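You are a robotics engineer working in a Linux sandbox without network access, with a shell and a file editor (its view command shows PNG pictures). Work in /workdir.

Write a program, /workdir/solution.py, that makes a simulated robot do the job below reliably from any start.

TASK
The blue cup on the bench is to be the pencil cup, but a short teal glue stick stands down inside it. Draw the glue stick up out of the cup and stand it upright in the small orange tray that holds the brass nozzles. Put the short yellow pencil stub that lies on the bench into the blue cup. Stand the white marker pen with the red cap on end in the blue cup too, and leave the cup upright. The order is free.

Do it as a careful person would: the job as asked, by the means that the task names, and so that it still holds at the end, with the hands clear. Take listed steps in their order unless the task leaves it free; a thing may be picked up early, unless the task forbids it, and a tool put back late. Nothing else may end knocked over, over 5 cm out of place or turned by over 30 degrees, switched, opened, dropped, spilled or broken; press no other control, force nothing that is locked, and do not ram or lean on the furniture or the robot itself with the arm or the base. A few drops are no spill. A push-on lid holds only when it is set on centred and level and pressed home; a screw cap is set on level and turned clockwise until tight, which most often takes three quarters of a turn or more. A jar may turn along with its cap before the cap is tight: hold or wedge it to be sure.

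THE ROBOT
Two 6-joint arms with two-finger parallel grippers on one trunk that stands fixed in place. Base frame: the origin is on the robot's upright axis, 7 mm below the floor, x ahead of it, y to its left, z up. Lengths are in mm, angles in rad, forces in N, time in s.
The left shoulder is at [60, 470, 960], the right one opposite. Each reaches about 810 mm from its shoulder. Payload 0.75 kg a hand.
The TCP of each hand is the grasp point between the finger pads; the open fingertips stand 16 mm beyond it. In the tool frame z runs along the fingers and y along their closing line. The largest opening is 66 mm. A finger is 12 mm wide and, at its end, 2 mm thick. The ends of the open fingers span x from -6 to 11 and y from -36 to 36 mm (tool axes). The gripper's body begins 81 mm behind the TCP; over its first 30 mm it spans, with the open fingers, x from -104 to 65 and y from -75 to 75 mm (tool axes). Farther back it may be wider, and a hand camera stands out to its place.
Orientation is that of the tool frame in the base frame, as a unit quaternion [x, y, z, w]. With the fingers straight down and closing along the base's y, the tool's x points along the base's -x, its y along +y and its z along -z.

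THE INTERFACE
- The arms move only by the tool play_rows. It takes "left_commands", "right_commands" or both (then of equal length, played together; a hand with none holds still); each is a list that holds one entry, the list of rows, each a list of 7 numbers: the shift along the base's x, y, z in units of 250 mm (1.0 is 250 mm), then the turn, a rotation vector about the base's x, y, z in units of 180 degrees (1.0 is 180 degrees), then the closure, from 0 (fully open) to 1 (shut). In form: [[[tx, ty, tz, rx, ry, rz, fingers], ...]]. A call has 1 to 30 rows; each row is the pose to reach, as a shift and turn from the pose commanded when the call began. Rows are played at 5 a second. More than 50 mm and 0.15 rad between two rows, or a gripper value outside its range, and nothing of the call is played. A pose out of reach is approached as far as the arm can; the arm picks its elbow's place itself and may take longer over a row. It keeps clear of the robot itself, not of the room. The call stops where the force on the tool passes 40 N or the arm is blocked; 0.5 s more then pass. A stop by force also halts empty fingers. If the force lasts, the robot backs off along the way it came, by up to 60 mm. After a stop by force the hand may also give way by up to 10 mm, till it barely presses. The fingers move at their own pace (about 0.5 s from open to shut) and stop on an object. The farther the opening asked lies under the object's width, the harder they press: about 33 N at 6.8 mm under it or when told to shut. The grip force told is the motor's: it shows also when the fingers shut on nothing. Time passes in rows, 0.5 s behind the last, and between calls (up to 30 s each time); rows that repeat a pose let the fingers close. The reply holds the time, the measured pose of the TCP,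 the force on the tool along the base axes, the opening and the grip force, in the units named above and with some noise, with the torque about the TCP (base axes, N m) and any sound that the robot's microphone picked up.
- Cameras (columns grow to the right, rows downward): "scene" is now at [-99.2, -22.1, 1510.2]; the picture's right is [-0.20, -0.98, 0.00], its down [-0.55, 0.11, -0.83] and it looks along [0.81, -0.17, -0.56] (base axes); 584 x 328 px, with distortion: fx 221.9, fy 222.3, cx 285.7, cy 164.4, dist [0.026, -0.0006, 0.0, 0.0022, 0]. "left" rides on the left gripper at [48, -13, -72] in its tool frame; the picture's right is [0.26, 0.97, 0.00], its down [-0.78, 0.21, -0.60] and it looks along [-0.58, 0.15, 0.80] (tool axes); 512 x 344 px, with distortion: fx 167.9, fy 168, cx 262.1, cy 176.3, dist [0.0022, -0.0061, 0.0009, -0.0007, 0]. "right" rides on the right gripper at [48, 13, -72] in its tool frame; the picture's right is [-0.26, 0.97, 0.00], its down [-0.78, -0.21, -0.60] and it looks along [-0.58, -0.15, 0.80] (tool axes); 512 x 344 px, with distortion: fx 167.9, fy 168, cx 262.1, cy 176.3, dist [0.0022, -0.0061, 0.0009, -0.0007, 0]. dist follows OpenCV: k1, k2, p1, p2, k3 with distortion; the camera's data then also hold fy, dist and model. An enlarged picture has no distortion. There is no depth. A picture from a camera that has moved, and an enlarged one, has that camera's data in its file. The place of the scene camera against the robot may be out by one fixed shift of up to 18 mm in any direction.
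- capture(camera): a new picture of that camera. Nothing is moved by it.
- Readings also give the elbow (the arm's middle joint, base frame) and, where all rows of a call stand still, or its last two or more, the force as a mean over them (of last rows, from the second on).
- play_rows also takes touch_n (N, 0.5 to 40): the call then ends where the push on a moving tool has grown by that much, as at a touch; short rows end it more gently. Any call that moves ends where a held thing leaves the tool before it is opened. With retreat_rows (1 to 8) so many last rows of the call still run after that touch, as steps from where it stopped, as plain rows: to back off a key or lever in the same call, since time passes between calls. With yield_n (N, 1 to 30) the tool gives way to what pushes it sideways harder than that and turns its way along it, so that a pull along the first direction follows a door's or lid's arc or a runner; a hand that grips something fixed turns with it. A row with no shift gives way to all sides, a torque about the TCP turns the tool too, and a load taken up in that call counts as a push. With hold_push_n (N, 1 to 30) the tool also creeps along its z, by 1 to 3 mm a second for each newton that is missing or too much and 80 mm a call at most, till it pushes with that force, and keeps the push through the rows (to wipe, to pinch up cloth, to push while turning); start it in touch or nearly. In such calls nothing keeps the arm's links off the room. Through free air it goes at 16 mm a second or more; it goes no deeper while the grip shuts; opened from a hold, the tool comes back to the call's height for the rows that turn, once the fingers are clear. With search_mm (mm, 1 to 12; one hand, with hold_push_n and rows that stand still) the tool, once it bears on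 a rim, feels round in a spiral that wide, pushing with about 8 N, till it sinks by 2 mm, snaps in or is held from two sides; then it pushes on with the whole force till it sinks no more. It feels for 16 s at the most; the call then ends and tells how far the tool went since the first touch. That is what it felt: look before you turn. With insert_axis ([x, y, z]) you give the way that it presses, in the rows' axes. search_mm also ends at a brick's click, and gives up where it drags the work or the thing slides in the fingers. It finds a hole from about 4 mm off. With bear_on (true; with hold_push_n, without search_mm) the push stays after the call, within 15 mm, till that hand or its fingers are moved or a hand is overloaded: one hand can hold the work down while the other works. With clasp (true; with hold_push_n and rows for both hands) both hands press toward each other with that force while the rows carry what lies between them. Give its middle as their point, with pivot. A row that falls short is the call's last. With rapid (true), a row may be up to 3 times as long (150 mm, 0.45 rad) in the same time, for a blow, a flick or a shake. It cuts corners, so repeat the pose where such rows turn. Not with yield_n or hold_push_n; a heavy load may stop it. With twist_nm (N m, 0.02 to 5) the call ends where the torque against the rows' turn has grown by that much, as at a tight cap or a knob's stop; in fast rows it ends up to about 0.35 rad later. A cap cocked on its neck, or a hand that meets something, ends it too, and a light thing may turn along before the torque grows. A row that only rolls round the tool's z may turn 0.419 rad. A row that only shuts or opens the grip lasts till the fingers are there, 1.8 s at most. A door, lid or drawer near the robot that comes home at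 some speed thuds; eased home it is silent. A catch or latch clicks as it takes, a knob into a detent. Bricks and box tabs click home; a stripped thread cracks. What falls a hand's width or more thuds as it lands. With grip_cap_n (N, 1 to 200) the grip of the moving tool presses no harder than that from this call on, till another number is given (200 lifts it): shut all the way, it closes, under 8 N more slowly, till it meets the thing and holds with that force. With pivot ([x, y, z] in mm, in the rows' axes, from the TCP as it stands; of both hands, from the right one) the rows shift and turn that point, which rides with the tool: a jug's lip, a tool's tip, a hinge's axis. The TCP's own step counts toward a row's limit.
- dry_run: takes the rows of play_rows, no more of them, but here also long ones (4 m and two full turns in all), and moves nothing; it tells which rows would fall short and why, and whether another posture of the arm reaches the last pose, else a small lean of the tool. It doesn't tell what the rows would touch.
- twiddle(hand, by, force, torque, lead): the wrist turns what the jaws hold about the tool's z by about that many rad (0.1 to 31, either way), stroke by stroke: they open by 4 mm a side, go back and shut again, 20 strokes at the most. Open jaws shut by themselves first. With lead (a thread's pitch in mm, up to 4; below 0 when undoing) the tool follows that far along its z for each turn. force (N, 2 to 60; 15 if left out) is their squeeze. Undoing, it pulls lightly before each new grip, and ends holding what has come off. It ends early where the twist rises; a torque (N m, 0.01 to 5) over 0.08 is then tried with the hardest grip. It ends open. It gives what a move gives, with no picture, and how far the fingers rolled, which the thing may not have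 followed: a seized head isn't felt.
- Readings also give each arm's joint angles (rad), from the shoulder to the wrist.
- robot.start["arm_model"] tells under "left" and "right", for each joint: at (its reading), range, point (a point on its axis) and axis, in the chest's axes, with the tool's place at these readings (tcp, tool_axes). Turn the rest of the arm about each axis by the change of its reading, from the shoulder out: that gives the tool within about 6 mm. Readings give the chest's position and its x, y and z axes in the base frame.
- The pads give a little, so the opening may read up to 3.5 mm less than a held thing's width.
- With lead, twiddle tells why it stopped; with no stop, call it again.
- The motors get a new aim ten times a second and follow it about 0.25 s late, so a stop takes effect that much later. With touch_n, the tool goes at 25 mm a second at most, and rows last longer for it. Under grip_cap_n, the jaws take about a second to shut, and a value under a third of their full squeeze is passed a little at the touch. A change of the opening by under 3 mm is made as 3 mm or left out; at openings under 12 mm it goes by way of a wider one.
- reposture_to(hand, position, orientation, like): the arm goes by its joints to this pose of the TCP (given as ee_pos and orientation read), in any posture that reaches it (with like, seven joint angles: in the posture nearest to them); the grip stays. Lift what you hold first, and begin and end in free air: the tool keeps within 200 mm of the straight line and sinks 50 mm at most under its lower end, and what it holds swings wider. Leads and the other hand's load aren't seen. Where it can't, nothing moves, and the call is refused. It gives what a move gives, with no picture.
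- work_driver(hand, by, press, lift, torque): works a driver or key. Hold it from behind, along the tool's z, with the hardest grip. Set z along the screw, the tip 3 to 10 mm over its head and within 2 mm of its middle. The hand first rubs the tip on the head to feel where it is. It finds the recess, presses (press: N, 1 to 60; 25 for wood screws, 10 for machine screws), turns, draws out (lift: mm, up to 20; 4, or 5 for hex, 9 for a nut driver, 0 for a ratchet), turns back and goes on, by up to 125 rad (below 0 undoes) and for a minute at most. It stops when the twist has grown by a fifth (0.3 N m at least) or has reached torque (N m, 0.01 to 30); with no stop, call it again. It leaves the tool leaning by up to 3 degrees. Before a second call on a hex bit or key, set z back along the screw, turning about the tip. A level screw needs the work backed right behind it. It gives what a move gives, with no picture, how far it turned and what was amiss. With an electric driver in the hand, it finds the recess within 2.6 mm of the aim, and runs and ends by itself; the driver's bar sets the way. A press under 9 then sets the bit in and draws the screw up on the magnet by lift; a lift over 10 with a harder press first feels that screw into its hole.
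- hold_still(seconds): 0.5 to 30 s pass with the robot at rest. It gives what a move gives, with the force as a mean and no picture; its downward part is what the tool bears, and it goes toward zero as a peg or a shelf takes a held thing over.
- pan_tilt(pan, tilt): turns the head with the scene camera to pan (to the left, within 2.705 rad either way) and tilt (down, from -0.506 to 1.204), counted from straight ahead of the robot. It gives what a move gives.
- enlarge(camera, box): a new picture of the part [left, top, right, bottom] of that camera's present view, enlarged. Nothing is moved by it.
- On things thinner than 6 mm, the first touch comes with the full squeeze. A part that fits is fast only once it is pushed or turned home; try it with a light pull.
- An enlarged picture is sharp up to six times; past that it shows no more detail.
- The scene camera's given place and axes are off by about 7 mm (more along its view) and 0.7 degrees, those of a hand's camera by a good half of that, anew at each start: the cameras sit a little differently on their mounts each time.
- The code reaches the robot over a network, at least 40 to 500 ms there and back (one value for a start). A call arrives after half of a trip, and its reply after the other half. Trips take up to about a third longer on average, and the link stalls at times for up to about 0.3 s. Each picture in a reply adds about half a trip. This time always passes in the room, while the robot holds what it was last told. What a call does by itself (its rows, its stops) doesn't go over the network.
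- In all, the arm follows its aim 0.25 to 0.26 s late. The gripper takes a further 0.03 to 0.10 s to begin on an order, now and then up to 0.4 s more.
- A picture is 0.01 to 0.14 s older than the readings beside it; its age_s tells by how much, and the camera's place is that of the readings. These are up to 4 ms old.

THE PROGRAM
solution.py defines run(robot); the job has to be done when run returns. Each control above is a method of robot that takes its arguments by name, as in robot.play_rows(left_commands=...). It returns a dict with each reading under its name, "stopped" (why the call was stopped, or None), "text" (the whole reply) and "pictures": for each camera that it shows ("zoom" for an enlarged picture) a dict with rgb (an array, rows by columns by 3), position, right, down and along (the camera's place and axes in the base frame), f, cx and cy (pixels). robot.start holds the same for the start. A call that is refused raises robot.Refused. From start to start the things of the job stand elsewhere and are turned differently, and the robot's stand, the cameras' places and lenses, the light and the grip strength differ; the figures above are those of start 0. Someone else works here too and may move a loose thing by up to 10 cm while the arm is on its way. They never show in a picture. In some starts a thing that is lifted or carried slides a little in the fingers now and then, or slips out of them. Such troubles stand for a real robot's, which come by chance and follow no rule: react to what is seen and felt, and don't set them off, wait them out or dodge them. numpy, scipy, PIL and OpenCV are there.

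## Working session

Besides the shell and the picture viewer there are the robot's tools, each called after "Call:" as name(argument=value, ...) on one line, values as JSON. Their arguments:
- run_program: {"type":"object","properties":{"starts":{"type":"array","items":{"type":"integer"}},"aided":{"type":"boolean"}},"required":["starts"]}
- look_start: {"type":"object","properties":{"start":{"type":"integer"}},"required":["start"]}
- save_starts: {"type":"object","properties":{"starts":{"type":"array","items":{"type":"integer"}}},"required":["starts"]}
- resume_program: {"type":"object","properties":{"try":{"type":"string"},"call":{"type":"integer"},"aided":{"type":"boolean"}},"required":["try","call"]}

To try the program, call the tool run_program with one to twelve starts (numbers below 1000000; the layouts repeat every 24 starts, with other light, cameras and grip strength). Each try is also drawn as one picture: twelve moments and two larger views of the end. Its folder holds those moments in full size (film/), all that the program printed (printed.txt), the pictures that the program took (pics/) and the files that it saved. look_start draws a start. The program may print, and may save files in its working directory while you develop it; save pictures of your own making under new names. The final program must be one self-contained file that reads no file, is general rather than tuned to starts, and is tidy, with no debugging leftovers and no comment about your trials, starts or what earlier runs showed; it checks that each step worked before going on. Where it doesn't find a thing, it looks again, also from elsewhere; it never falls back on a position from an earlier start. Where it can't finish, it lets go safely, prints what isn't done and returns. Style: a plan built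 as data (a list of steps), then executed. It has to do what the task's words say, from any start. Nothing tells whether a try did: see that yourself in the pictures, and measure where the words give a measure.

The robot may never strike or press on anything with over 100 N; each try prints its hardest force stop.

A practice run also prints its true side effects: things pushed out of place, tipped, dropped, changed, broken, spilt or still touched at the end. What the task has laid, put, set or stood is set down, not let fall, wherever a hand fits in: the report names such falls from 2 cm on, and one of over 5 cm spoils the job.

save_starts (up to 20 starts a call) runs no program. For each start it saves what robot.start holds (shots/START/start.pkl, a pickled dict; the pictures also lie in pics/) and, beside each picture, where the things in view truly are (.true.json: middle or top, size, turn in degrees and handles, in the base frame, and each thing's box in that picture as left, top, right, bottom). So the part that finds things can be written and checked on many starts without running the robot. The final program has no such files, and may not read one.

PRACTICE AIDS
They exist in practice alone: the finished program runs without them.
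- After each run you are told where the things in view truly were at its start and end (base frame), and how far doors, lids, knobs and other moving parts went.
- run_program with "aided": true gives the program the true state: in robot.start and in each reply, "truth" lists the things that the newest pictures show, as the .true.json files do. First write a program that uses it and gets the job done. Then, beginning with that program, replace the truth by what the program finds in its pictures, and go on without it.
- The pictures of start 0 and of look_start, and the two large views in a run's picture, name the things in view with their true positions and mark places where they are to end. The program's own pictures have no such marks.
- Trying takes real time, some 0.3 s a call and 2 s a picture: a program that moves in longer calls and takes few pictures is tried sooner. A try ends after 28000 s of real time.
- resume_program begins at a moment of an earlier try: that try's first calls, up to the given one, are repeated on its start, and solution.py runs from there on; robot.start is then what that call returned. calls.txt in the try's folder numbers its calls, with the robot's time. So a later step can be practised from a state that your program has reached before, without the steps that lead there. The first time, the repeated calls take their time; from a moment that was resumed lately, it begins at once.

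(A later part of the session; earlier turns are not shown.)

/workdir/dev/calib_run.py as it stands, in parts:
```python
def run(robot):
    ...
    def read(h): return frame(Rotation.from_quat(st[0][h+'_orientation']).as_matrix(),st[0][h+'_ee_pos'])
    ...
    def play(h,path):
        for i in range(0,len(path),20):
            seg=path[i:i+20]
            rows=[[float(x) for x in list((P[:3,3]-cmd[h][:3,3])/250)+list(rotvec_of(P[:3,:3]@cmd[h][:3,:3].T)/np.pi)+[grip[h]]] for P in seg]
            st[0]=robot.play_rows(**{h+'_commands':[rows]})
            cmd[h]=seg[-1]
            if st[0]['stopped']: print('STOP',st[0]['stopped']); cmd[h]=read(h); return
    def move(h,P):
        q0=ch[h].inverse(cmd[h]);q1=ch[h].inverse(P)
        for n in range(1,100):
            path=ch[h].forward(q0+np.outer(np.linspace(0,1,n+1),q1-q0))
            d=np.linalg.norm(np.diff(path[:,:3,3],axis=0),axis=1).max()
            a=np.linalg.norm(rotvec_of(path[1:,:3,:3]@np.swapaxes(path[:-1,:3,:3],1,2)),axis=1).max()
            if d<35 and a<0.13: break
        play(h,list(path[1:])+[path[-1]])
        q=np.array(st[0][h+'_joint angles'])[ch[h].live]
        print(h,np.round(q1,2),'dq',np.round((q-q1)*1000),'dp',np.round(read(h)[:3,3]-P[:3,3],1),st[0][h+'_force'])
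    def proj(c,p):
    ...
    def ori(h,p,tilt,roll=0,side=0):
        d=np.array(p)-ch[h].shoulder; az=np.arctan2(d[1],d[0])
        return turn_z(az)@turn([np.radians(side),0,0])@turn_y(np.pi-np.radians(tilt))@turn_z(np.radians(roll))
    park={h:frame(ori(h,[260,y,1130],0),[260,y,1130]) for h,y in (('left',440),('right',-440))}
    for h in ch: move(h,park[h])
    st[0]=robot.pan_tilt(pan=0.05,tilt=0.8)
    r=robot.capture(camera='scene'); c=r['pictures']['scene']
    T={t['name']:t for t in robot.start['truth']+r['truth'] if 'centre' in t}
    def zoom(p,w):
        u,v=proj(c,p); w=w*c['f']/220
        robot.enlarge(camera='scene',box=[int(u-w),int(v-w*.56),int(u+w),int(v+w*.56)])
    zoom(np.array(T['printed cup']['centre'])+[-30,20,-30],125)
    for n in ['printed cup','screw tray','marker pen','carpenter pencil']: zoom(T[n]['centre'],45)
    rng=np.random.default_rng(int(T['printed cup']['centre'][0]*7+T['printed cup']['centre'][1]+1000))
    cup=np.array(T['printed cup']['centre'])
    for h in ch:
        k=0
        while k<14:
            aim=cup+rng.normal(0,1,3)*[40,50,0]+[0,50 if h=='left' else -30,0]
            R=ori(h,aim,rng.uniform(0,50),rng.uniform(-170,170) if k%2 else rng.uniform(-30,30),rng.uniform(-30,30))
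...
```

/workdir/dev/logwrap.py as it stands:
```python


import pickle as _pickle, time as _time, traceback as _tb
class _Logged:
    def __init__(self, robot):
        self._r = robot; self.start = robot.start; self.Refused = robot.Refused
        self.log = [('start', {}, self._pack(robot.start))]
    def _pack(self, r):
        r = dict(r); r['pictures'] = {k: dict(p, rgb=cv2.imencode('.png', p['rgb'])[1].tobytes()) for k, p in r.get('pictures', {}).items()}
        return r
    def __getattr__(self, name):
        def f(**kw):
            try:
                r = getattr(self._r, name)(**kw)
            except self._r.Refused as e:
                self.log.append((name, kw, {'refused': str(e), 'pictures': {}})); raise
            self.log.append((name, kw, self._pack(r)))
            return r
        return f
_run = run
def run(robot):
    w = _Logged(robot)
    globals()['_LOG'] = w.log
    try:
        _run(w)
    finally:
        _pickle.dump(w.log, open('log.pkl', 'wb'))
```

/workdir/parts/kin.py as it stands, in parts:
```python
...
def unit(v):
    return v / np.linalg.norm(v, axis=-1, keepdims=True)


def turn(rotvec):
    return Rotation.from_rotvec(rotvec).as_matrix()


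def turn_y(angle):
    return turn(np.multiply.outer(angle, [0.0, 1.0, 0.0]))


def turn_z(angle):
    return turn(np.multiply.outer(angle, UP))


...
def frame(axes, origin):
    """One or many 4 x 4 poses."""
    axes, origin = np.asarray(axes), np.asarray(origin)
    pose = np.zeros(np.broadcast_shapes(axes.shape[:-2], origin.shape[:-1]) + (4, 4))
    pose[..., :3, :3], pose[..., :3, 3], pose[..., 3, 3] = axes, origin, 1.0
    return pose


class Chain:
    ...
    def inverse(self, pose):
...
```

Call:
run_program(starts=[0,3,12,23], aided=true)

```text
start 0: the program ran to its end; ended at 173 s after 87 calls; force stops 1, the hardest at 40 N; side effects: none; picture: runs/004_start0/film.png
truly, at the start (base frame, mm): glue stick middle [531.0, 19.0, 925.0], turned -132.0 degrees; screw tray top [539.0, 292.0, 870.0], turned 125.0 degrees; carpenter pencil middle [502.0, 121.0, 871.0], turned -121.0 degrees; printed cup middle [531.0, 19.0, 905.0], turned -132.0 degrees; marker pen middle [629.0, -151.0, 876.0], turned 36.0 degrees; screw tray middle [539.0, 292.0, 880.0], turned 125.0 degrees; ball bearing middle [627.0, 108.0, 871.0], turned -132.0 degrees
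truly, at the end (base frame, mm): glue stick middle [531.0, 19.0, 925.0], turned -132.0 degrees; screw tray top [539.0, 292.0, 870.0], turned 125.0 degrees; carpenter pencil middle [502.0, 121.0, 871.0], turned -121.0 degrees; printed cup middle [531.0, 19.0, 905.0], turned -132.0 degrees; marker pen middle [629.0, -151.0, 876.0], turned 36.0 degrees; screw tray middle [539.0, 292.0, 880.0], turned 125.0 degrees
truly, parts that move: press ram slides from 0 (shut) to 62 (open) mm: -0 at the start, -0 to -0 on the way, -0 at the end; press lever turns from 0 (shut) to 110 (open) degrees: -0 at the start, -0 to -0 on the way, -0 at the end
  1.45 -0.3   1.19 -0.16] dq [-15.  23.  -5.  29.   6. -22.] dp [  2.1  -0.6 -11.3] [13.0, -14.1, 6.6]
left [0.69 0.35 1.09 0.04 1.2  2.86] dq [  9.  12. -22. -24.  39.   9.] dp [-2.5  1.2 -0.6] [-11.2, 8.5, -5.2]
left [ 0.9   0.91  0.2  -0.    1.86 -0.  ] dq [ -8. -24.  71.  12. -31.   3.] dp [ 0.   2.3 -6.7] [4.7, -4.3, 3.1]
left [ 0.15 -0.49  1.8   0.    1.83 -0.  ] dq [ -9.  18. -27.  12.  10. -10.] dp [ 4.2 -1.   4.6] [11.3, -3.0, 8.1]
right [0.53 0.61 0.75 0.49 1.58 0.31] dq [-10. -27.  48.   9.  -7. -12.] dp [-2.7 -6.5 -0.5] [-24.8, -15.2, -10.7]
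right [ 1.03  0.15  1.53 -0.58  0.77  2.91] dq [  6.  36. -17. -22.  33.  14.] dp [  2.3   1.5 -12.8] [12.7, 19.5, 3.9]
right [0.59 0.52 0.75 0.37 1.59 0.41] dq [-4. -6.  8. 12.  5. -1.] dp [-2.  -1.4  1.4] [-22.6, -13.5, -12.9]
right [ 0.59  0.14  1.34  0.2   1.13 -2.31] dq [ -5.  48. -49. -11.  65.  12.] dp [  4.1  -0.8 -10.7] [19.1, 10.9, 8.8]
right [ 1.04  0.57  0.88 -0.52  1.54 -0.29] dq [-11.  -7.  -3.  32.  18. -30.] dp [-2.1 -4.1  1. ] [-13.6, -25.7, -11.1]
right [0.71 0.47 0.89 0.17 1.52 0.91] dq [ 1. 23. 10.  2. -6. -5.] dp [  1.1   2.4 -15.2] [23.3, 19.7, 11.9]
right [ 0.97  0.4   0.99 -0.28  1.48  0.01] dq [-11.  36. -17.  26.  18.  -8.] dp [  2.2   1.5 -14.9] [15.8, 23.0, 9.2]
right [ 1.07  0.67  0.53 -0.22  1.52  1.58] dq [  3. -19.  32.  -9.  -9.  -1.] dp [-0.8 -3.   1.2] [-14.3, -29.4, -15.8]
STOP stopped in row 5 (right hand): the force on the tool passed its limit at 40 N (the readings are from after the stop); the commanded pose is now the measured one
right [ 0.69  0.53  0.76  0.13  1.49 -0.55] dq [ 289.  110. -121. -259.  -10. 1607.] dp [-66.8  97.  -18.3] [3.4, 5.0, 3.7]
right [ 0.98  0.31  1.18 -0.03  1.22  0.31] dq [ -3.  28. -15.  14.  13.   7.] dp [ 1.2  3.1 -9.9] [15.2, 21.1, 7.9]
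right [ 1.1   0.2   1.46 -0.51  1.17  0.65] dq [ -2.  19. -12.  19.   6. -13.] dp [ 0.   2.8 -7. ] [10.7, 18.8, 4.6]
right [ 0.73  0.55  0.77  0.04  1.49 -0.97] dq [ -2.  18. -56.  21.  63.   5.] dp [-4.8  0.   5. ] [-23.5, -20.7, -15.4]
right [ 0.9   0.18  1.27 -0.12  1.28  0.51] dq [ -1.  24. -17.   8.  10.   1.] dp [ 2.   3.5 -6.6] [15.9, 17.0, 9.2]
right [ 1.12  0.7   0.59 -0.54  1.77  0.75] dq [  1. -13.  -2.   6.   5. -10.] dp [-2.4 -1.2  6.5] [-14.0, -30.1, -12.8]
right [ 0.93  0.93  0.2  -0.    1.84 -0.  ] dq [  0. -30.  40.  16. -10.  17.] dp [-19.6 -20.9  -7.2] [-5.7, -6.5, -0.5]
right [ 0.15 -0.49  1.8   0.    1.83  0.  ] dq [ -9.  16. -48.  16.  29.  -0.] dp [ 2.5  1.7 10.9] [11.4, 4.2, 9.0]

start 3: the program ran to its end; ended at 159 s after 85 calls; force stops 0; side effects: none; picture: runs/004_start3/film.png
truly, at the start (base frame, mm): glue stick middle [505.0, -32.0, 913.0], turned -137.0 degrees; screw tray top [480.0, 138.0, 858.0], turned 98.0 degrees; carpenter pencil middle [321.0, 11.0, 859.0], turned 19.0 degrees; printed cup middle [505.0, -32.0, 893.0], turned -137.0 degrees; marker pen middle [612.0, -243.0, 864.0], turned -166.0 degrees; screw tray middle [480.0, 138.0, 868.0], turned 98.0 degrees; ball bearing middle [606.0, 50.0, 859.0], turned -137.0 degrees
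truly, at the end (base frame, mm): glue stick middle [505.0, -32.0, 913.0], turned -137.0 degrees; screw tray top [480.0, 138.0, 858.0], turned 98.0 degrees; carpenter pencil middle [321.0, 11.0, 859.0], turned 19.0 degrees; printed cup middle [505.0, -32.0, 893.0], turned -137.0 degrees; marker pen middle [612.0, -243.0, 864.0], turned -166.0 degrees
truly, parts that move: press ram slides from 0 (shut) to 62 (open) mm: -0 at the start, -0 to -0 on the way, -0 at the end; press lever turns from 0 (shut) to 110 (open) degrees: -0 at the start, -0 to -0 on the way, -0 at the end
.] dp [  2.   -0.2 -10. ] [12.9, -12.0, 5.1]
left [ 0.85  0.24  1.38 -0.07  1.12  1.11] dq [ -3. -16.  20.   3.  -9.  -8.] dp [-1.7  3.7  1.3] [-7.0, 7.6, -2.5]
left [ 0.59  0.54  0.64  0.19  1.94 -0.64] dq [ -6.  19. -36.  22.  35.  13.] dp [-1.   0.6  1.2] [-23.3, 14.6, -15.8]
left [ 0.35 -0.07  1.76  0.46  0.94 -2.4 ] dq [  0.  39. -47. -28.  64.  25.] dp [ 2.   0.1 -6.1] [14.2, -7.3, 4.8]
left [ 0.98  0.95  0.2   0.    1.82 -0.  ] dq [ -6. -21.  62.  26. -22.  -7.] dp [-11.9  15.3 -14.4] [2.9, -5.2, 2.7]
left [ 0.15 -0.49  1.8   0.    1.83 -0.  ] dq [-25.  14. -26.  19.  17. -21.] dp [2.5 0.7 4.8] [9.0, -3.8, 7.5]
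right [ 0.86  0.59  0.7  -0.28  1.73  0.16] dq [ -9. -11.  15.  19.   4.  -9.] dp [-1.5 -4.   0.5] [-19.3, -23.1, -13.6]
right [ 0.88  0.21  1.41 -0.01  0.84  1.68] dq [  3.  25.   2. -22.   2.  10.] dp [  2.5   0.2 -15.5] [14.5, 17.3, 5.2]
right [ 0.82 -0.03  1.69 -0.03  1.02  0.5 ] dq [-3. 13.  6. 15. -7. -6.] dp [ 0.1  2.3 -6.9] [11.2, 12.9, 2.8]
right [ 0.94  0.16  1.44 -0.43  0.98 -2.68] dq [  4.   5. -14.  -2.  48.   5.] dp [-2.4 -4.6 -1.5] [-9.8, -15.2, -6.4]
right [ 0.55  0.46  0.99  0.19  1.56 -0.11] dq [-8. -4.  4. 15. 11. -8.] dp [-1.8 -1.9  0.8] [-13.8, -7.3, -5.1]
right [ 0.88  0.38  1.08 -0.24  1.55 -0.29] dq [-12.  40. -21.  24.  16. -12.] dp [  3.1   1.7 -14. ] [18.0, 19.3, 6.7]
right [0.62 0.3  1.16 0.11 1.43 0.39] dq [-1. 30. -3.  9.  7. -8.] dp [  1.5   2.1 -13.3] [16.1, 12.2, 6.3]
right [0.85 0.37 0.93 0.18 1.65 0.96] dq [ -6. -10.  17.   2.  -8.  -1.] dp [ 0.6 -2.8  0.2] [-15.8, -18.0, -14.4]
right [ 0.58  0.2   1.39  0.13  1.22 -0.45] dq [-10.  36. -16.  27.  27. -15.] dp [  0.7   1.2 -12.7] [17.7, 12.4, 5.4]
right [0.7  0.14 1.48 0.23 1.01 1.52] dq [  4.  23.   0. -18.   3.  13.] dp [  2.7  -0.  -12.3] [17.2, 13.0, 5.6]
right [ 0.31  0.59  0.7   0.43  1.8  -0.65] dq [ -7.  11. -15.  17.  21.  13.] dp [-1.  -0.7 -0.4] [-27.6, -8.2, -13.8]
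right [ 0.32  0.25  1.32  0.39  1.42 -1.42] dq [-11.  49. -35.  12.  46.   4.] dp [  3.4  -1.4 -11.3] [22.4, 5.9, 6.3]
right [ 0.47  0.46  0.99  0.38  1.56 -0.17] dq [-13.   0.   2.  18.  12.  -8.] dp [-0.3 -3.5  0.2] [-22.4, -11.4, -9.9]
right [ 1.01  0.02  1.77 -0.79  0.86 -1.05] dq [ -7.  30. -26.  48.  34. -47.] dp [ 1.   0.4 -9.9] [8.4, 10.8, -0.2]
right [ 0.92  0.61  0.8  -0.    1.56 -0.  ] dq [ -5.  -6.  12.  14.   3. -12.] dp [-1.5 -1.9 -0.6] [-18.0, -23.9, -12.3]
right [ 0.15 -0.49  1.8   0.    1.83  0.  ] dq [-18.  19. -27.  16.  12. -19.] dp [ 4.3 -0.1  3.7] [10.6, 3.1, 7.7]

start 12: the program ran to its end; ended at 172 s after 90 calls; force stops 0; side effects: none; picture: runs/004_start12/film.png
truly, at the start (base frame, mm): glue stick middle [532.0, 23.0, 926.0], turned -134.0 degrees; screw tray top [491.0, 115.0, 872.0], turned -133.0 degrees; carpenter pencil middle [426.0, 30.0, 872.0], turned 110.0 degrees; printed cup middle [532.0, 23.0, 906.0], turned -134.0 degrees; marker pen middle [621.0, -118.0, 878.0], turned -139.0 degrees; screw tray middle [491.0, 115.0, 881.0], turned -133.0 degrees; ball bearing middle [630.0, 109.0, 872.0], turned -134.0 degrees
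truly, at the end (base frame, mm): glue stick middle [532.0, 23.0, 926.0], turned -134.0 degrees; screw tray top [491.0, 115.0, 872.0], turned -133.0 degrees; carpenter pencil middle [426.0, 30.0, 872.0], turned 110.0 degrees; printed cup middle [532.0, 23.0, 906.0], turned -134.0 degrees; marker pen middle [621.0, -118.0, 878.0], turned -139.0 degrees
truly, parts that move: press ram slides from 0 (shut) to 62 (open) mm: -0 at the start, -0 to -0 on the way, -0 at the end; press lever turns from 0 (shut) to 110 (open) degrees: -0 at the start, -0 to -0 on the way, -0 at the end
.   5. -35.] dp [ 0.6  0.3 -7.6] [8.6, -15.3, 4.2]
left [0.65 0.35 1.22 0.4  0.84 2.09] dq [  7.  -7.  -0. -39.  21.  25.] dp [-3.4  3.3 -0.7] [-14.0, 9.7, -5.4]
left [ 0.85  0.51  0.91 -0.32  1.53  0.64] dq [ -5. -18.  26.  13. -12.  -3.] dp [-1.6  2.5  0.8] [-14.8, 17.4, -10.2]
left [ 0.54 -0.14  1.84  0.64  0.87  1.04] dq [  6.  14.  -6. -18.   2.  18.] dp [ 1.2 -1.2 -5.3] [11.9, -7.8, 4.0]
left [ 0.89  0.87  0.27  0.    1.83 -0.  ] dq [-12. -20.  36.  23.  -9.   2.] dp [0.1 3.5 0.7] [-10.9, 13.3, -5.9]
left [ 0.15 -0.49  1.8   0.    1.83  0.  ] dq [-18.  19. -22.  21.  15. -19.] dp [ 2.9 -0.8  2.6] [9.5, -1.8, 9.2]
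right [ 0.66 -0.03  1.68  0.11  0.93  0.13] dq [-13. -11.  -0.  25.  25. -23.] dp [-3.3 -3.8  3.2] [-9.7, -7.8, -4.3]
right [ 0.74  0.22  1.33 -0.01  0.96  2.35] dq [  5.  -5.   3. -27.  11.  15.] dp [-0.8 -3.5  0.1] [-10.9, -12.5, -7.5]
right [ 1.08  0.31  1.15 -0.44  1.42 -0.3 ] dq [-12.  -1. -14.  29.  20. -26.] dp [-0.7 -3.1  1.9] [-7.7, -18.2, -8.5]
right [ 0.87 -0.13  1.85  0.12  0.57  2.52] dq [ 12.  25. -19. -53.  33.  53.] dp [ 0.9  1.9 -8.7] [9.5, 11.6, 4.3]
right [ 1.04  0.05  1.54 -0.52  1.27  0.21] dq [-12. -13.  -3.  31.   8. -28.] dp [-1.5 -3.4  3. ] [-5.7, -11.9, -6.8]
right [ 0.8   0.63  0.55 -0.07  1.63  2.81] dq [  9.  31. -68. -22.  58.  -6.] dp [-1.4 -1.2  1.5] [-17.8, -17.1, -13.2]
right [ 0.75  0.35  1.1  -0.05  1.29 -0.44] dq [-10.  40. -20.  26.  28. -14.] dp [  1.3   1.1 -15.3] [14.0, 13.4, 5.8]
right [ 0.63  0.07  1.55  0.15  0.71 -2.83] dq [  8.  41. -44. -35.  64.  36.] dp [  1.8   2.4 -12.1] [14.5, 10.8, 3.8]
right [ 0.55  0.4   1.04  0.38  1.36 -0.18] dq [ -8.  -1.  -2.  16.  17. -12.] dp [-1.7 -2.2  1.4] [-3.4, -1.9, 2.0]
right [0.59 0.26 1.37 0.35 1.03 0.43] dq [-7. 25. -1.  9. 10. -5.] dp [  1.8  -1.1 -13.6] [17.1, 9.6, 4.3]
right [ 0.67  0.18  1.38  0.03  1.06 -0.59] dq [-16.  33.  -9.  32.  25. -23.] dp [  1.9  -1.  -15.5] [1.8, 0.4, -6.5]
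right [ 0.75 -0.08  1.87  0.48  0.7   0.38] dq [-5. 16.  1.  6.  8. -7.] dp [ 0.8 -0.4 -7.9] [12.1, 9.8, 3.0]
right [ 0.91  0.38  1.05 -0.23  1.42  0.18] dq [-11. -11.   9.  24.   3. -12.] dp [-1.2 -3.4  1.5] [-12.0, -15.9, -9.7]
right [ 0.84 -0.02  1.65 -0.    0.71  2.25] dq [  9.  24. -13. -41.  24.  33.] dp [ 2.3  1.3 -9.9] [10.8, 12.4, 5.6]
right [ 0.94  0.93  0.2   0.    1.84 -0.  ] dq [-10. -34.  62.  17. -21.  -2.] dp [-17.  -27.1 -12.3] [1.3, 0.6, 4.2]
right [ 0.15 -0.49  1.8   0.    1.83  0.  ] dq [-18.  19. -34.  19.  20. -14.] dp [3.3 0.4 6. ] [9.1, 3.2, 6.0]

start 23: the program ran to its end; ended at 127 s after 83 calls; force stops 0; side effects: none; picture: runs/004_start23/film.png
truly, at the start (base frame, mm): glue stick middle [518.0, 40.0, 917.0], turned -129.0 degrees; screw tray top [494.0, 220.0, 862.0], turned -151.0 degrees; carpenter pencil middle [434.0, -11.0, 862.0], turned -37.0 degrees; printed cup middle [518.0, 40.0, 897.0], turned -129.0 degrees; marker pen middle [496.0, -96.0, 868.0], turned 169.0 degrees; screw tray middle [494.0, 220.0, 872.0], turned -151.0 degrees; ball bearing middle [607.0, 136.0, 863.0], turned -129.0 degrees
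truly, at the end (base frame, mm): glue stick middle [518.0, 40.0, 917.0], turned -129.0 degrees; screw tray top [494.0, 220.0, 862.0], turned -151.0 degrees; carpenter pencil middle [434.0, -11.0, 862.0], turned -37.0 degrees; printed cup middle [518.0, 40.0, 897.0], turned -129.0 degrees; marker pen middle [496.0, -96.0, 868.0], turned 169.0 degrees; brass nozzle middle [480.0, 221.0, 867.0], turned -161.0 degrees; brass nozzle middle [502.0, 232.0, 867.0], turned -161.0 degrees; screw tray middle [494.0, 220.0, 872.0], turned -151.0 degrees; press ram middle [675.0, 428.0, 1022.0], slid to -0.0 (shut 0.0, open 62.0)
truly, parts that move: press ram slides from 0 (shut) to 62 (open) mm: -0 at the start, -0 to -0 on the way, -0 at the end; press lever turns from 0 (shut) to 110 (open) degrees: -0 at the start, -0 to -0 on the way, -0 at the end
.8  2.4  1.2] [-13.7, 1.1, -6.6]
left [0.47 0.05 1.73 0.67 0.92 0.67] dq [ -3. -17.   3.  -3.   1.   3.] dp [-0.7  2.4  6. ] [1.4, 0.8, 6.6]
left [ 0.79  0.4   0.95 -0.11  1.66 -0.36] dq [-10.   3. -11.  22.  20.  -4.] dp [-1.2  2.1  1.4] [-15.0, 16.4, -11.6]
left [0.67 0.29 1.32 0.21 0.98 2.46] dq [  9.  31. -10. -34.  21.  24.] dp [  0.5  -0.1 -15.7] [15.8, -13.7, 4.3]
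left [ 0.89  0.62  0.76  0.    1.58 -0.  ] dq [ -9. -10.  18.  19.  -3.  -5.] dp [-0.5  2.8 -0.2] [-17.0, 22.6, -10.9]
left [ 0.15 -0.49  1.8   0.    1.83 -0.  ] dq [-22.  11. -17.  17.  12. -17.] dp [1.7 1.  3.1] [9.6, -2.7, 7.9]
right [0.9  0.04 1.66 0.08 0.91 0.3 ] dq [ -6. -20.  12.  19.  20.  -9.] dp [-4.9 -5.5  3. ] [-8.7, -11.1, -4.2]
right [ 0.77  0.22  1.32  0.13  1.24 -1.11] dq [ -7.   4. -14.  20.  38. -13.] dp [-2.9 -2.8  0.7] [-13.4, -12.6, -9.5]
right [ 1.26  0.54  0.77 -0.51  1.85  0.77] dq [ -2. -19.  29.  11. -12. -12.] dp [-0.8 -2.8  0.9] [-7.9, -26.0, -13.2]
right [0.9  0.38 1.27 0.05 0.67 2.06] dq [  6.  29.   4. -30.   4.  22.] dp [  1.    1.  -19.8] [14.8, 18.9, 4.4]
right [ 0.95  0.72  0.54 -0.31  1.63  0.11] dq [-10.  -9.  18.  24.  -3.  -6.] dp [-0.2 -2.4 -1.2] [-18.9, -26.9, -14.5]
right [ 0.7   0.49  1.    0.15  1.27 -1.19] dq [ -3.  51. -45.  15.  54.  -4.] dp [ -0.1   1.2 -16.8] [22.5, 19.8, 7.7]
right [ 1.19  0.41  1.06 -0.47  1.62  0.84] dq [ -2.  22.   4.   9.  -7. -11.] dp [  0.    3.  -12.2] [7.2, 16.5, 2.0]
right [ 1.02  0.39  1.05 -0.39  1.41 -0.15] dq [ -6.  33.   3.  21.  16. -19.] dp [ -0.5   0.4 -20.7] [-0.9, -0.9, -7.0]
right [ 0.82  0.64  0.7   0.01  1.51 -0.56] dq [ -7.   3.  -7.  17.  27. -10.] dp [-2.1 -3.3 -0.8] [-22.0, -21.9, -12.8]
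right [ 1.13  0.14  1.55 -0.61  1.07 -0.63] dq [-13.  28. -26.  44.  32. -41.] dp [ 1.1 -0.2 -9.6] [8.8, 19.3, 4.5]
right [ 0.71  0.26  1.19 -0.16  1.35 -0.38] dq [ -8.  -5.  -1.  22.  18. -22.] dp [-3.6 -1.9  0.7] [-15.8, -12.8, -11.7]
right [0.93 0.46 0.91 0.08 1.4  1.71] dq [  2. -13.  19. -15.  -3.   4.] dp [-0.3 -3.9  0.1] [-13.2, -18.4, -9.5]
right [ 1.05  0.59  0.76 -0.44  1.52 -0.19] dq [-12.   1. -11.  29.  17. -22.] dp [-0.1 -2.5 -0.2] [-13.5, -23.7, -11.6]
right [ 0.96  0.08  1.51 -0.15  1.19  0.46] dq [ -2.  15.   2.  13.   4. -13.] dp [-0.9  1.3 -8.2] [10.1, 16.2, 6.1]
right [ 0.97  0.95  0.2  -0.    1.82 -0.  ] dq [ -7. -30.  62.  19. -23.   0.] dp [-17.8 -27.1 -14.7] [-6.9, -9.4, -1.5]
right [ 0.15 -0.49  1.8   0.    1.83  0.  ] dq [-16.  11. -22.  16.  17. -16.] dp [ 1.  -0.2  4.4] [10.5, 2.0, 9.6]
```

```bash
cd /workdir
cat > dev/util.py <<'E'
import pickle, numpy as np, cv2
def load(d):
    L=pickle.load(open(f'{d}/log.pkl','rb'))
    for n,kw,r in L:
        for p in r['pictures'].values(): p['rgb']=cv2.imdecode(np.frombuffer(p['rgb'],np.uint8),1)
    return L
def sheet(ims,cols,out='/tmp/a.png',scale=1):
    ims=[cv2.resize(i,None,fx=scale,fy=scale,interpolation=cv2.INTER_AREA if scale<1 else cv2.INTER_CUBIC) if scale!=1 else i for i in ims]
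    ims=[np.dstack([i]*3) if i.ndim==2 else i for i in ims]
    h=max(i.shape[0] for i in ims);w=max(i.shape[1] for i in ims)
    W=np.zeros((h*((len(ims)+cols-1)//cols),w*cols,3),np.uint8)
    for k,i in enumerate(ims): W[h*(k//cols):h*(k//cols)+i.shape[0],w*(k%cols):w*(k%cols)+i.shape[1]]=i
    cv2.imwrite(out,W[...,::-1])
def truth(L):
    T={}
    for n,kw,r in L:
        for t in r.get('truth',[]):
            if 'size' in t and 'centre' in t: T.setdefault(t['name'],t)
    return T
E
python3 - <<'E'
import sys; sys.path.insert(0,'dev')
from util import *
ims=[]
for s in (3,23):
    L=load(f'runs/004_start{s}')
    Z=[r['pictures']['zoom']['rgb'] for n,kw,r in L if n=='enlarge']
    ims+= [z[30:300,130:450] for z in Z[1:5]]
Z=[r['pictures']['zoom']['rgb'] for n,kw,r in L if n=='enlarge']
ims+=[cv2.resize(z,(320,215)) for z in Z[5:9]]
sheet(ims,4,scale=1.3)
E
```

```text
(no output)
```

View /tmp/a.png

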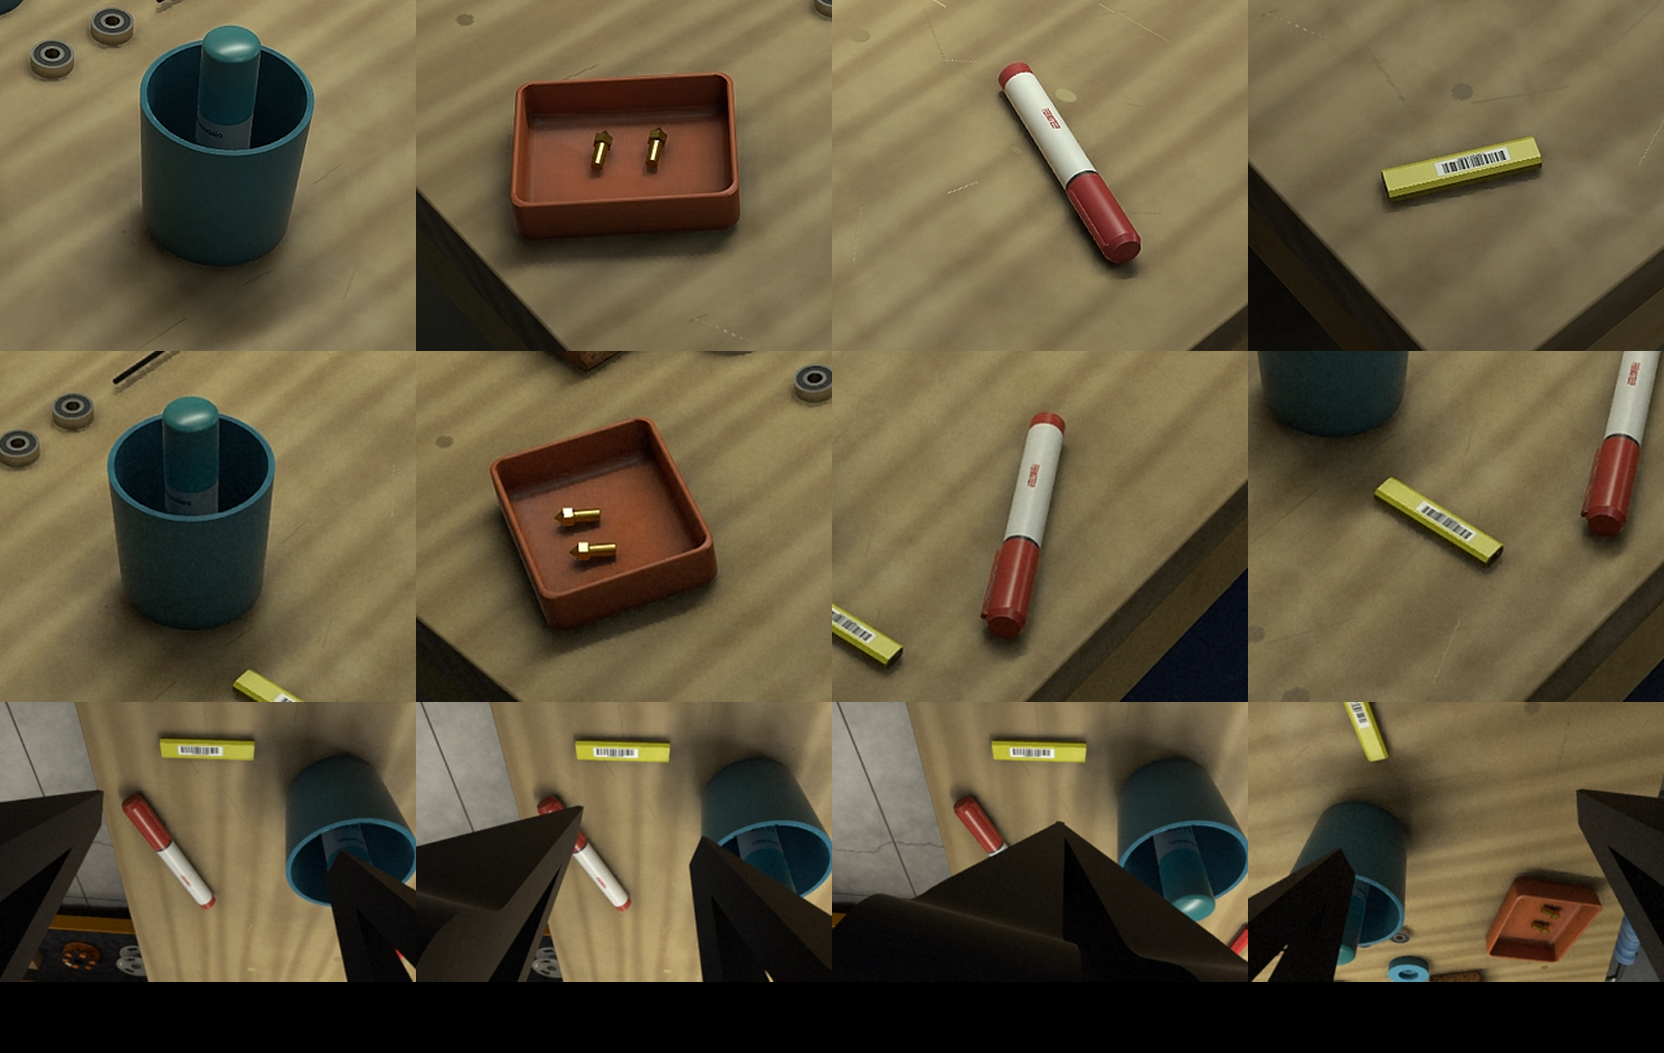

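```bash
cd /workdir; python3 - <<'E'
s=open('dev/calib_run.py').read()
head=s[:s.index("    zoom(np.array(T['printed cup']")].replace("        print(h,np.round(q1,2)","        if 0: print(h,np.round(q1,2)")
open('dev/head.py','w').write(head)
open('dev/shape_run.py','w').write(head+'''
    h='left'
    p=np.array([330,60,1010.]); view=unit(p-c['position'])
    for g in (0,0.75):
      grip[h]=g
      for yaw in (90,0,-90):
        R=turn_z(np.radians(yaw)+np.arctan2(view[1],view[0]))@turn_y(np.pi)
        move(h,frame(R,p)); zoom(p+[0,0,55],85)
    grip[h]=0
    move(h,frame(ori(h,p,0,-40),p+[20,0,-70]))
    for g in (0,0.35,0.7,1):
        grip[h]=g; play(h,[cmd[h]]*3); robot.enlarge(camera=h,box=[160,90,360,224]); robot.capture(camera=h)
    grip[h]=0.5
    p=np.array([470,70,1050.])
    move(h,frame(ori(h,p,30),p))
    for ax in (2,0,1):
        for sgn in (-1,1):
            out=[]
            for k in range(8):
                P=cmd[h].copy(); P[ax,3]+=2*sgn
                play(h,[P,P]); out.append(np.round(read(h)[:3,3]-p,1))
            print(ax,sgn,np.array(out).T.tolist())
    p=np.array([400,20,900.])
    move(h,frame(ori(h,p,10),p+[0,0,60]))
    move(h,frame(ori(h,p,10),p))
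    for k in range(10):
        P=cmd[h].copy(); P[2,3]-=4
        play(h,[P,P]); print(P[2,3].round(),read(h)[:3,3],st[0][h+'_force'],file=open('touch.txt','a'))
    zoom(p,45)
    move(h,frame(ori(h,p,10),p+[0,0,20]))
    for tn in (3,6):
        r=robot.play_rows(left_commands=[[[0,0,-k*4/250,0,0,0,.5] for k in range(1,16)]],touch_n=tn); st[0]=r
        print(tn,r['stopped'],r['left_ee_pos'],r['left_force'],file=open('touch.txt','a'))
        cmd[h]=read(h); move(h,frame(ori(h,p,10),p+[0,0,20]))
''')
E
cat parts/kin.py dev/shape_run.py dev/logwrap.py > solution.py
```

```text
(no output)
```

Call:
run_program(starts=[0], aided=true)

```text
start 0: the program ran to its end; ended at 147 s after 97 calls; force stops 0; side effects: none; picture: runs/005_start0/film.png
truly, at the start (base frame, mm): glue stick middle [531.0, 19.0, 925.0], turned -132.0 degrees; screw tray top [539.0, 292.0, 870.0], turned 125.0 degrees; carpenter pencil middle [502.0, 121.0, 871.0], turned -121.0 degrees; printed cup middle [531.0, 19.0, 905.0], turned -132.0 degrees; marker pen middle [629.0, -151.0, 876.0], turned 36.0 degrees; screw tray middle [539.0, 292.0, 880.0], turned 125.0 degrees; ball bearing middle [627.0, 108.0, 871.0], turned -132.0 degrees
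truly, at the end (base frame, mm): screw tray top [539.0, 292.0, 870.0], turned 125.0 degrees; carpenter pencil middle [502.0, 121.0, 871.0], turned -121.0 degrees; printed cup middle [531.0, 19.0, 905.0], turned -132.0 degrees; marker pen middle [629.0, -151.0, 876.0], turned 36.0 degrees; screw tray middle [539.0, 292.0, 880.0], turned 125.0 degrees; printed wheel middle [681.0, 153.0, 873.0], turned -132.0 degrees; brass nozzle middle [538.0, 307.0, 875.0], turned 115.0 degrees; hex driver middle [729.0, 12.0, 873.0], turned -132.0 degrees; sanding block middle [698.0, 245.0, 882.0], turned -132.0 degrees; cleaning cloth middle [495.0, 393.0, 733.0], its own corners [[566.0, 479.0, 654.0], [414.0, 311.0, 662.0], [429.0, 308.0, 662.0], [576.0, 481.0, 669.0]], 9% lying open
truly, parts that move: press ram slides from 0 (shut) to 62 (open) mm: -0 at the start, -0 to -0 on the way, -0 at the end
2 -1 [[-1.1, -0.3, 0.1, 0.1, 0.3, 0.2, 0.7, 0.2], [-0.4, -1.1, -1.4, -1.4, -1.2, -0.8, -1.3, -1.2], [-25.8, -25.4, -26.5, -28.3, -29.6, -31.8, -32.2, -35.4]]
2 1 [[0.2, -0.1, -0.7, -0.6, -0.3, -0.4, -0.5, -0.6], [-1.2, -0.2, 0.1, -0.5, -0.6, -0.5, -0.3, -0.2], [-35.4, -35.8, -35.1, -32.5, -30.6, -29.8, -28.7, -26.1]]
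0 -1 [[-0.6, -1.8, -4.5, -5.9, -8.2, -10.6, -12.7, -14.3], [-0.1, -0.3, 0.7, -0.1, 0.1, 0.3, 0.2, -0.7], [-23.7, -20.2, -20.6, -20.5, -20.5, -20.7, -20.6, -20.6]]
0 1 [[-14.3, -14.3, -12.1, -9.8, -7.7, -6.3, -4.8, -2.9], [-0.7, -0.7, -0.4, -0.1, 0.7, 0.8, 1.5, 1.4], [-20.6, -20.6, -17.3, -13.9, -11.5, -8.4, -5.4, -2.1]]
1 -1 [[-1.8, -0.8, -1.1, 0.0, -1.1, -1.2, -1.4, -1.8], [0.4, -1.2, -2.6, -5.2, -7.0, -8.9, -10.9, -12.9], [-2.1, -2.1, -2.5, -1.7, -2.2, -1.7, -2.1, -1.6]]
1 1 [[-1.8, -1.6, -0.8, -0.9, -0.1, 0.3, 0.8, 0.5], [-12.9, -11.8, -9.5, -8.1, -6.5, -5.5, -3.5, -1.8], [-1.6, -2.6, -6.4, -10.2, -11.5, -13.2, -16.4, -20.9]]
```

```bash
cd /workdir; cat runs/005_start0/touch.txt; cat >> dev/util.py <<'E'
import sys; sys.path.insert(0,'parts')
def joint_trace(L,h):
    from kin import Chain,frame,turn,Rotation
    ch=Chain(L[0][2],h)
    rd=lambda r:frame(Rotation.from_quat(r[h+'_orientation']).as_matrix(),r[h+'_ee_pos'])
    cmd=rd(L[0][2]); out=[]
    for n,kw,r in L:
        if n=='play_rows' and h+'_commands' in kw and 'refused' not in r:
            rows=np.array(kw[h+'_commands'][0])
            path=frame(turn(rows[:,3:6]*np.pi)@cmd[:3,:3],cmd[:3,3]+rows[:,:3]*250); cmd=path[-1]
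            if r['stopped']: cmd=rd(r)
            out.append((ch.inverse(path),np.array(r[h+'_joint angles'])[[0,1,3,4,5,6]],r,kw))
    return ch,out
E
python3 - <<'E'
import sys; sys.path.insert(0,'dev')
from util import *
np.set_printoptions(suppress=True,linewidth=200)
L=load('runs/005_start0')
ch,tr=joint_trace(L,'left')
pq=None
for qc,q,r,kw in tr[12:66]:
    if pq is not None: print(np.round((qc[-1]-pc)*1000).astype(int),np.round((q-pq)*1000).astype(int),np.round((q-qc[-1])*1000).astype(int),np.round(r['left_force']))
    pq=q;pc=qc[-1]
Z=[r['pictures']['zoom']['rgb'] for n,kw,r in L if n=='enlarge']
g=lambda z:(255*(z/255.)**0.55).astype(np.uint8)
sheet([g(z[:,100:480]) for z in Z[:6]],3,scale=1.3)
E
```

```text
896.0 [400.4  23.4 899.6] [2.1, -1.9, 5.5]
892.0 [399.3  23.  895.5] [2.0, -3.6, 6.6]
888.0 [399.3  22.8 891.9] [3.1, -2.0, 6.2]
884.0 [398.6  22.7 887.8] [3.5, -2.3, 7.1]
880.0 [398.7  22.1 883.6] [3.6, -2.4, 6.3]
876.0 [398.9  22.3 882.5] [7.2, -8.0, 14.6]
872.0 [399.   22.3 882.5] [5.3, -5.9, 18.1]
868.0 [399.1  22.3 882.4] [3.4, -4.7, 18.6]
864.0 [399.1  22.3 882.4] [0.9, -1.4, 22.8]
860.0 [399.2  22.3 882.4] [-0.7, 0.6, 26.7]
3 stopped in row 3 (left hand): the force on the tool changed by as much as was asked; the commanded pose now lies on the row's line, as far along as the tool got [397.8, 22.9, 902.5] [1.1, -1.8, -0.8]
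6 stopped in row 2 (left hand): the force on the tool changed by as much as was asked; the commanded pose now lies on the row's line, as far along as the tool got [398.9, 21.4, 902.8] [10.0, -12.7, 2.4]
[-182 -136  -55    0 -332 -665] [-185  -86  -56    7 -315 -664] [-2 30 23 12  3 -3] [ 2. -3. -5.]
[ 0  0  7  0 -7  0] [ 0  0  0  0 -7  0] [-2 30 16 12  2 -3] [ 5. -6. -2.]
[ 0  0  7  0 -7  0] [ 0  0  0  0 -7 -2] [-2 31  9 12  2 -5] [ 12. -13.   1.]
[ 0  0  7  0 -7  0] [ 0  0  5  0 -7  0] [-2 31  7 12  2 -5] [ 14. -16.   4.]
[ 0  0  7  0 -7  0] [ 0  0  5  0 -7  0] [-2 31  5 12  2 -5] [ 16. -17.   6.]
[ 0  0  7  0 -7  0] [-1  0  4  0 -6 -2] [-3 31  3 12  2 -7] [ 17. -17.   5.]
[ 0  0  7  0 -7  0] [ 0  0  9  0 -5  0] [-3 31  5 12  4 -7] [ 18. -18.   5.]
[ 0  0  7  0 -7  0] [ 0  0  1  0 -7  0] [-3 31  0 12  4 -7] [ 16. -16.   5.]
[ 0  0  6  0 -7  0] [ 0  0 11  0 -9  0] [-3 31  4 12  1 -7] [ 17. -16.   4.]
[ 0  0 -6  0  7  0] [0 0 0 0 0 0] [-3 31 11 12 -5 -7] [ 10. -11.  -1.]
[ 0  0 -7  0  7  0] [0 0 0 0 6 0] [-3 31 17 12 -6 -7] [ 5. -4. -5.]
[ 0  0 -7  0  7  0] [ 0  0 -4  0  7  0] [-3 31 20 12 -6 -7] [-1. -0. -9.]
[ 0  0 -7  0  7  0] [ 0  0 -8  0  7  0] [-3 31 18 12 -5 -7] [-1.  0. -8.]
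[ 0  0 -7  0  7  0] [ 0  0 -7  0  7  0] [-3 31 18 12 -5 -7] [ -1.   1. -10.]
[ 0  0 -7  0  7  0] [ 0  0 -2  0  5  0] [-3 31 23 12 -7 -7] [ -1.  -0. -10.]
[ 0  0 -7  0  7  0] [ 0  0 -5  0  3  0] [ -3  30  25  12 -11  -7] [ 1. -2. -8.]
[ 0  0 -7  0  7  0] [ 0  0 -9  0  9  0] [-3 30 23 12 -8 -7] [ 0. -1. -9.]
[ 3 -6  9 -2 -3  3] [ 0 -3  2  0  0  0] [ -6  33  16  14  -5 -10] [ 8. -7. -3.]
[ 3 -6  9 -2 -3  3] [ 1 -7  0  0  0  4] [ -8  32   7  15  -2 -10] [ 16. -15.   4.]
[ 3 -6  9 -2 -3  3] [ 2 -9 12 -2  0  1] [ -9  28  10  15   1 -12] [ 19. -17.   4.]
[ 3 -6  9 -2 -3  3] [ 4 -2  3  0 -3  4] [ -8  32   4  17   1 -12] [ 18. -17.   4.]
[ 3 -6  9 -2 -3  3] [ 3 -7 13 -3 -6  3] [ -8  31   9  16  -1 -12] [ 18. -17.   5.]
[ 3 -6  9 -2 -3  4] [ 4 -7 10 -2 -3  4] [ -7  29  10  15  -1 -12] [ 18. -16.   6.]
[ 3 -5  8 -2 -3  4] [ 3 -5  9  0 -2  3] [ -7  30  11  17   0 -12] [ 18. -17.   5.]
[ 3 -5  8 -2 -3  4] [ 4 -2  3 -3 -2  5] [ -6  33   5  16   0 -11] [ 17. -16.   6.]
[-3  5 -8  2  3 -4] [0 0 0 0 0 0] [-3 28 14 14 -2 -7] [ 12. -12.   2.]
[-3  5 -8  2  3 -4] [ 0  0 -1  0  0  0] [ 0 22 21 12 -5 -4] [ 1. -2. -6.]
[-3  6 -9  2  3 -4] [-4  0 -9  1  4 -3] [-1 17 21 12 -4 -3] [-3.  3. -7.]
[-3  6 -9  2  3 -3] [-3  0 -9  2  0 -5] [-1 11 20 12 -8 -5] [-8.  8. -8.]
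[-3  6 -9  2  3 -3] [-4  0 -7  2  3 -4] [-2  5 22 12 -8 -5] [-10.   7.  -7.]
[-3  6 -9  2  3 -3] [-3  0 -9  2  4 -3] [-2  0 22 12 -7 -5] [-11.  10.  -8.]
[-3  6 -9  2  3 -3] [-4  0 -8  1  3 -4] [-3 -6 23 12 -7 -5] [-13.  12.  -8.]
[-3  6 -9  2  3 -3] [ -2   0 -11   2   4  -3] [ -2 -12  21  12  -6  -5] [-16.  14.  -7.]
[ 3  6 -9 -2  3  3] [ 0  7 -9  0  3  0] [ -5 -11  21  14  -7  -8] [-15.  15.  -8.]
[ 3  6 -9 -2  3  3] [  0   7 -10   0   4   2] [ -8  -9  20  15  -6 -10] [-15.  16.  -8.]
[ 3  6 -9 -2  3  3] [ 4  4 -5 -2  0  1] [ -7 -11  25  15 -10 -12] [-15.  15.  -8.]
[ 3  6 -9 -2  4  3] [  2  10 -19   0   9   4] [ -8  -7  15  17  -4 -11] [-15.  16.  -7.]
[  3   6 -10  -2   4   3] [ 3  2 -2 -3  0  5] [ -8 -11  23  15  -8 -10] [-15.  16.  -8.]
[  3   6 -10  -2   4   3] [  4   5 -11   0   5   2] [ -7 -12  21  17  -6 -11] [-15.  16.  -8.]
[  3   6 -10  -2   4   3] [ 3  6 -7 -2  2  3] [ -7 -12  24  17  -8 -11] [-15.  18.  -8.]
[  3   6 -10  -2   4   3] [ 2  5 -8 -2  3  4] [ -8 -13  26  16  -9 -10] [-15.  16.  -8.]
[-3 -6 10  2 -4 -3] [0 0 0 0 0 0] [-5 -7 16 15 -5 -7] [-6.  5. -1.]
[-3 -6 10  2 -4 -3] [ 0  0  3  0 -2 -2] [-2 -1  9 13 -3 -6] [ 5. -6.  7.]
[-3 -6 10  2 -4 -3] [-4  0 11  0 -1 -4] [-3  5 11 11 -1 -7] [ 8. -8.  8.]
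[-3 -6 10  2 -4 -3] [-3  0  8  2 -4 -1] [-3 11  9 12 -1 -4] [ 11. -12.   7.]
[-3 -6  9  2 -4 -3] [-4  0  6  2 -2 -6] [-4 17  6 12  0 -7] [ 11. -13.   7.]
[-3 -6  9  2 -3 -3] [-1  0  3  2  0 -1] [-2 23 -1 12  4 -5] [ 13. -14.   7.]
[-3 -6  9  2 -3 -3] [-4  0 11  1 -3 -4] [-3 28  1 12  4 -5] [ 15. -16.   5.]
[-3 -6  9  2 -3 -3] [-2 -2 13  2 -5 -1] [-2 32  5 12  3 -3] [ 18. -19.   5.]
[ 151  246 -191    0  294    0] [ 145  189 -148    0  270   -6] [ -8 -25  49  12 -22  -9] [-15.  20.  -6.]
[   0   29  150    0 -179    0] [   0   34  122    0 -164    2] [ -8 -20  21  12  -7  -7] [ 3. -3.  6.]
[  0   3   8   0 -11   0] [  0   6   6   0 -10   0] [ -8 -18  19  12  -6  -7] [ 2. -2.  6.]
[  0   4   7   0 -11   0] [  2   3   8  -2 -13   0] [ -6 -18  20  10  -8  -7] [ 2. -4.  7.]
```

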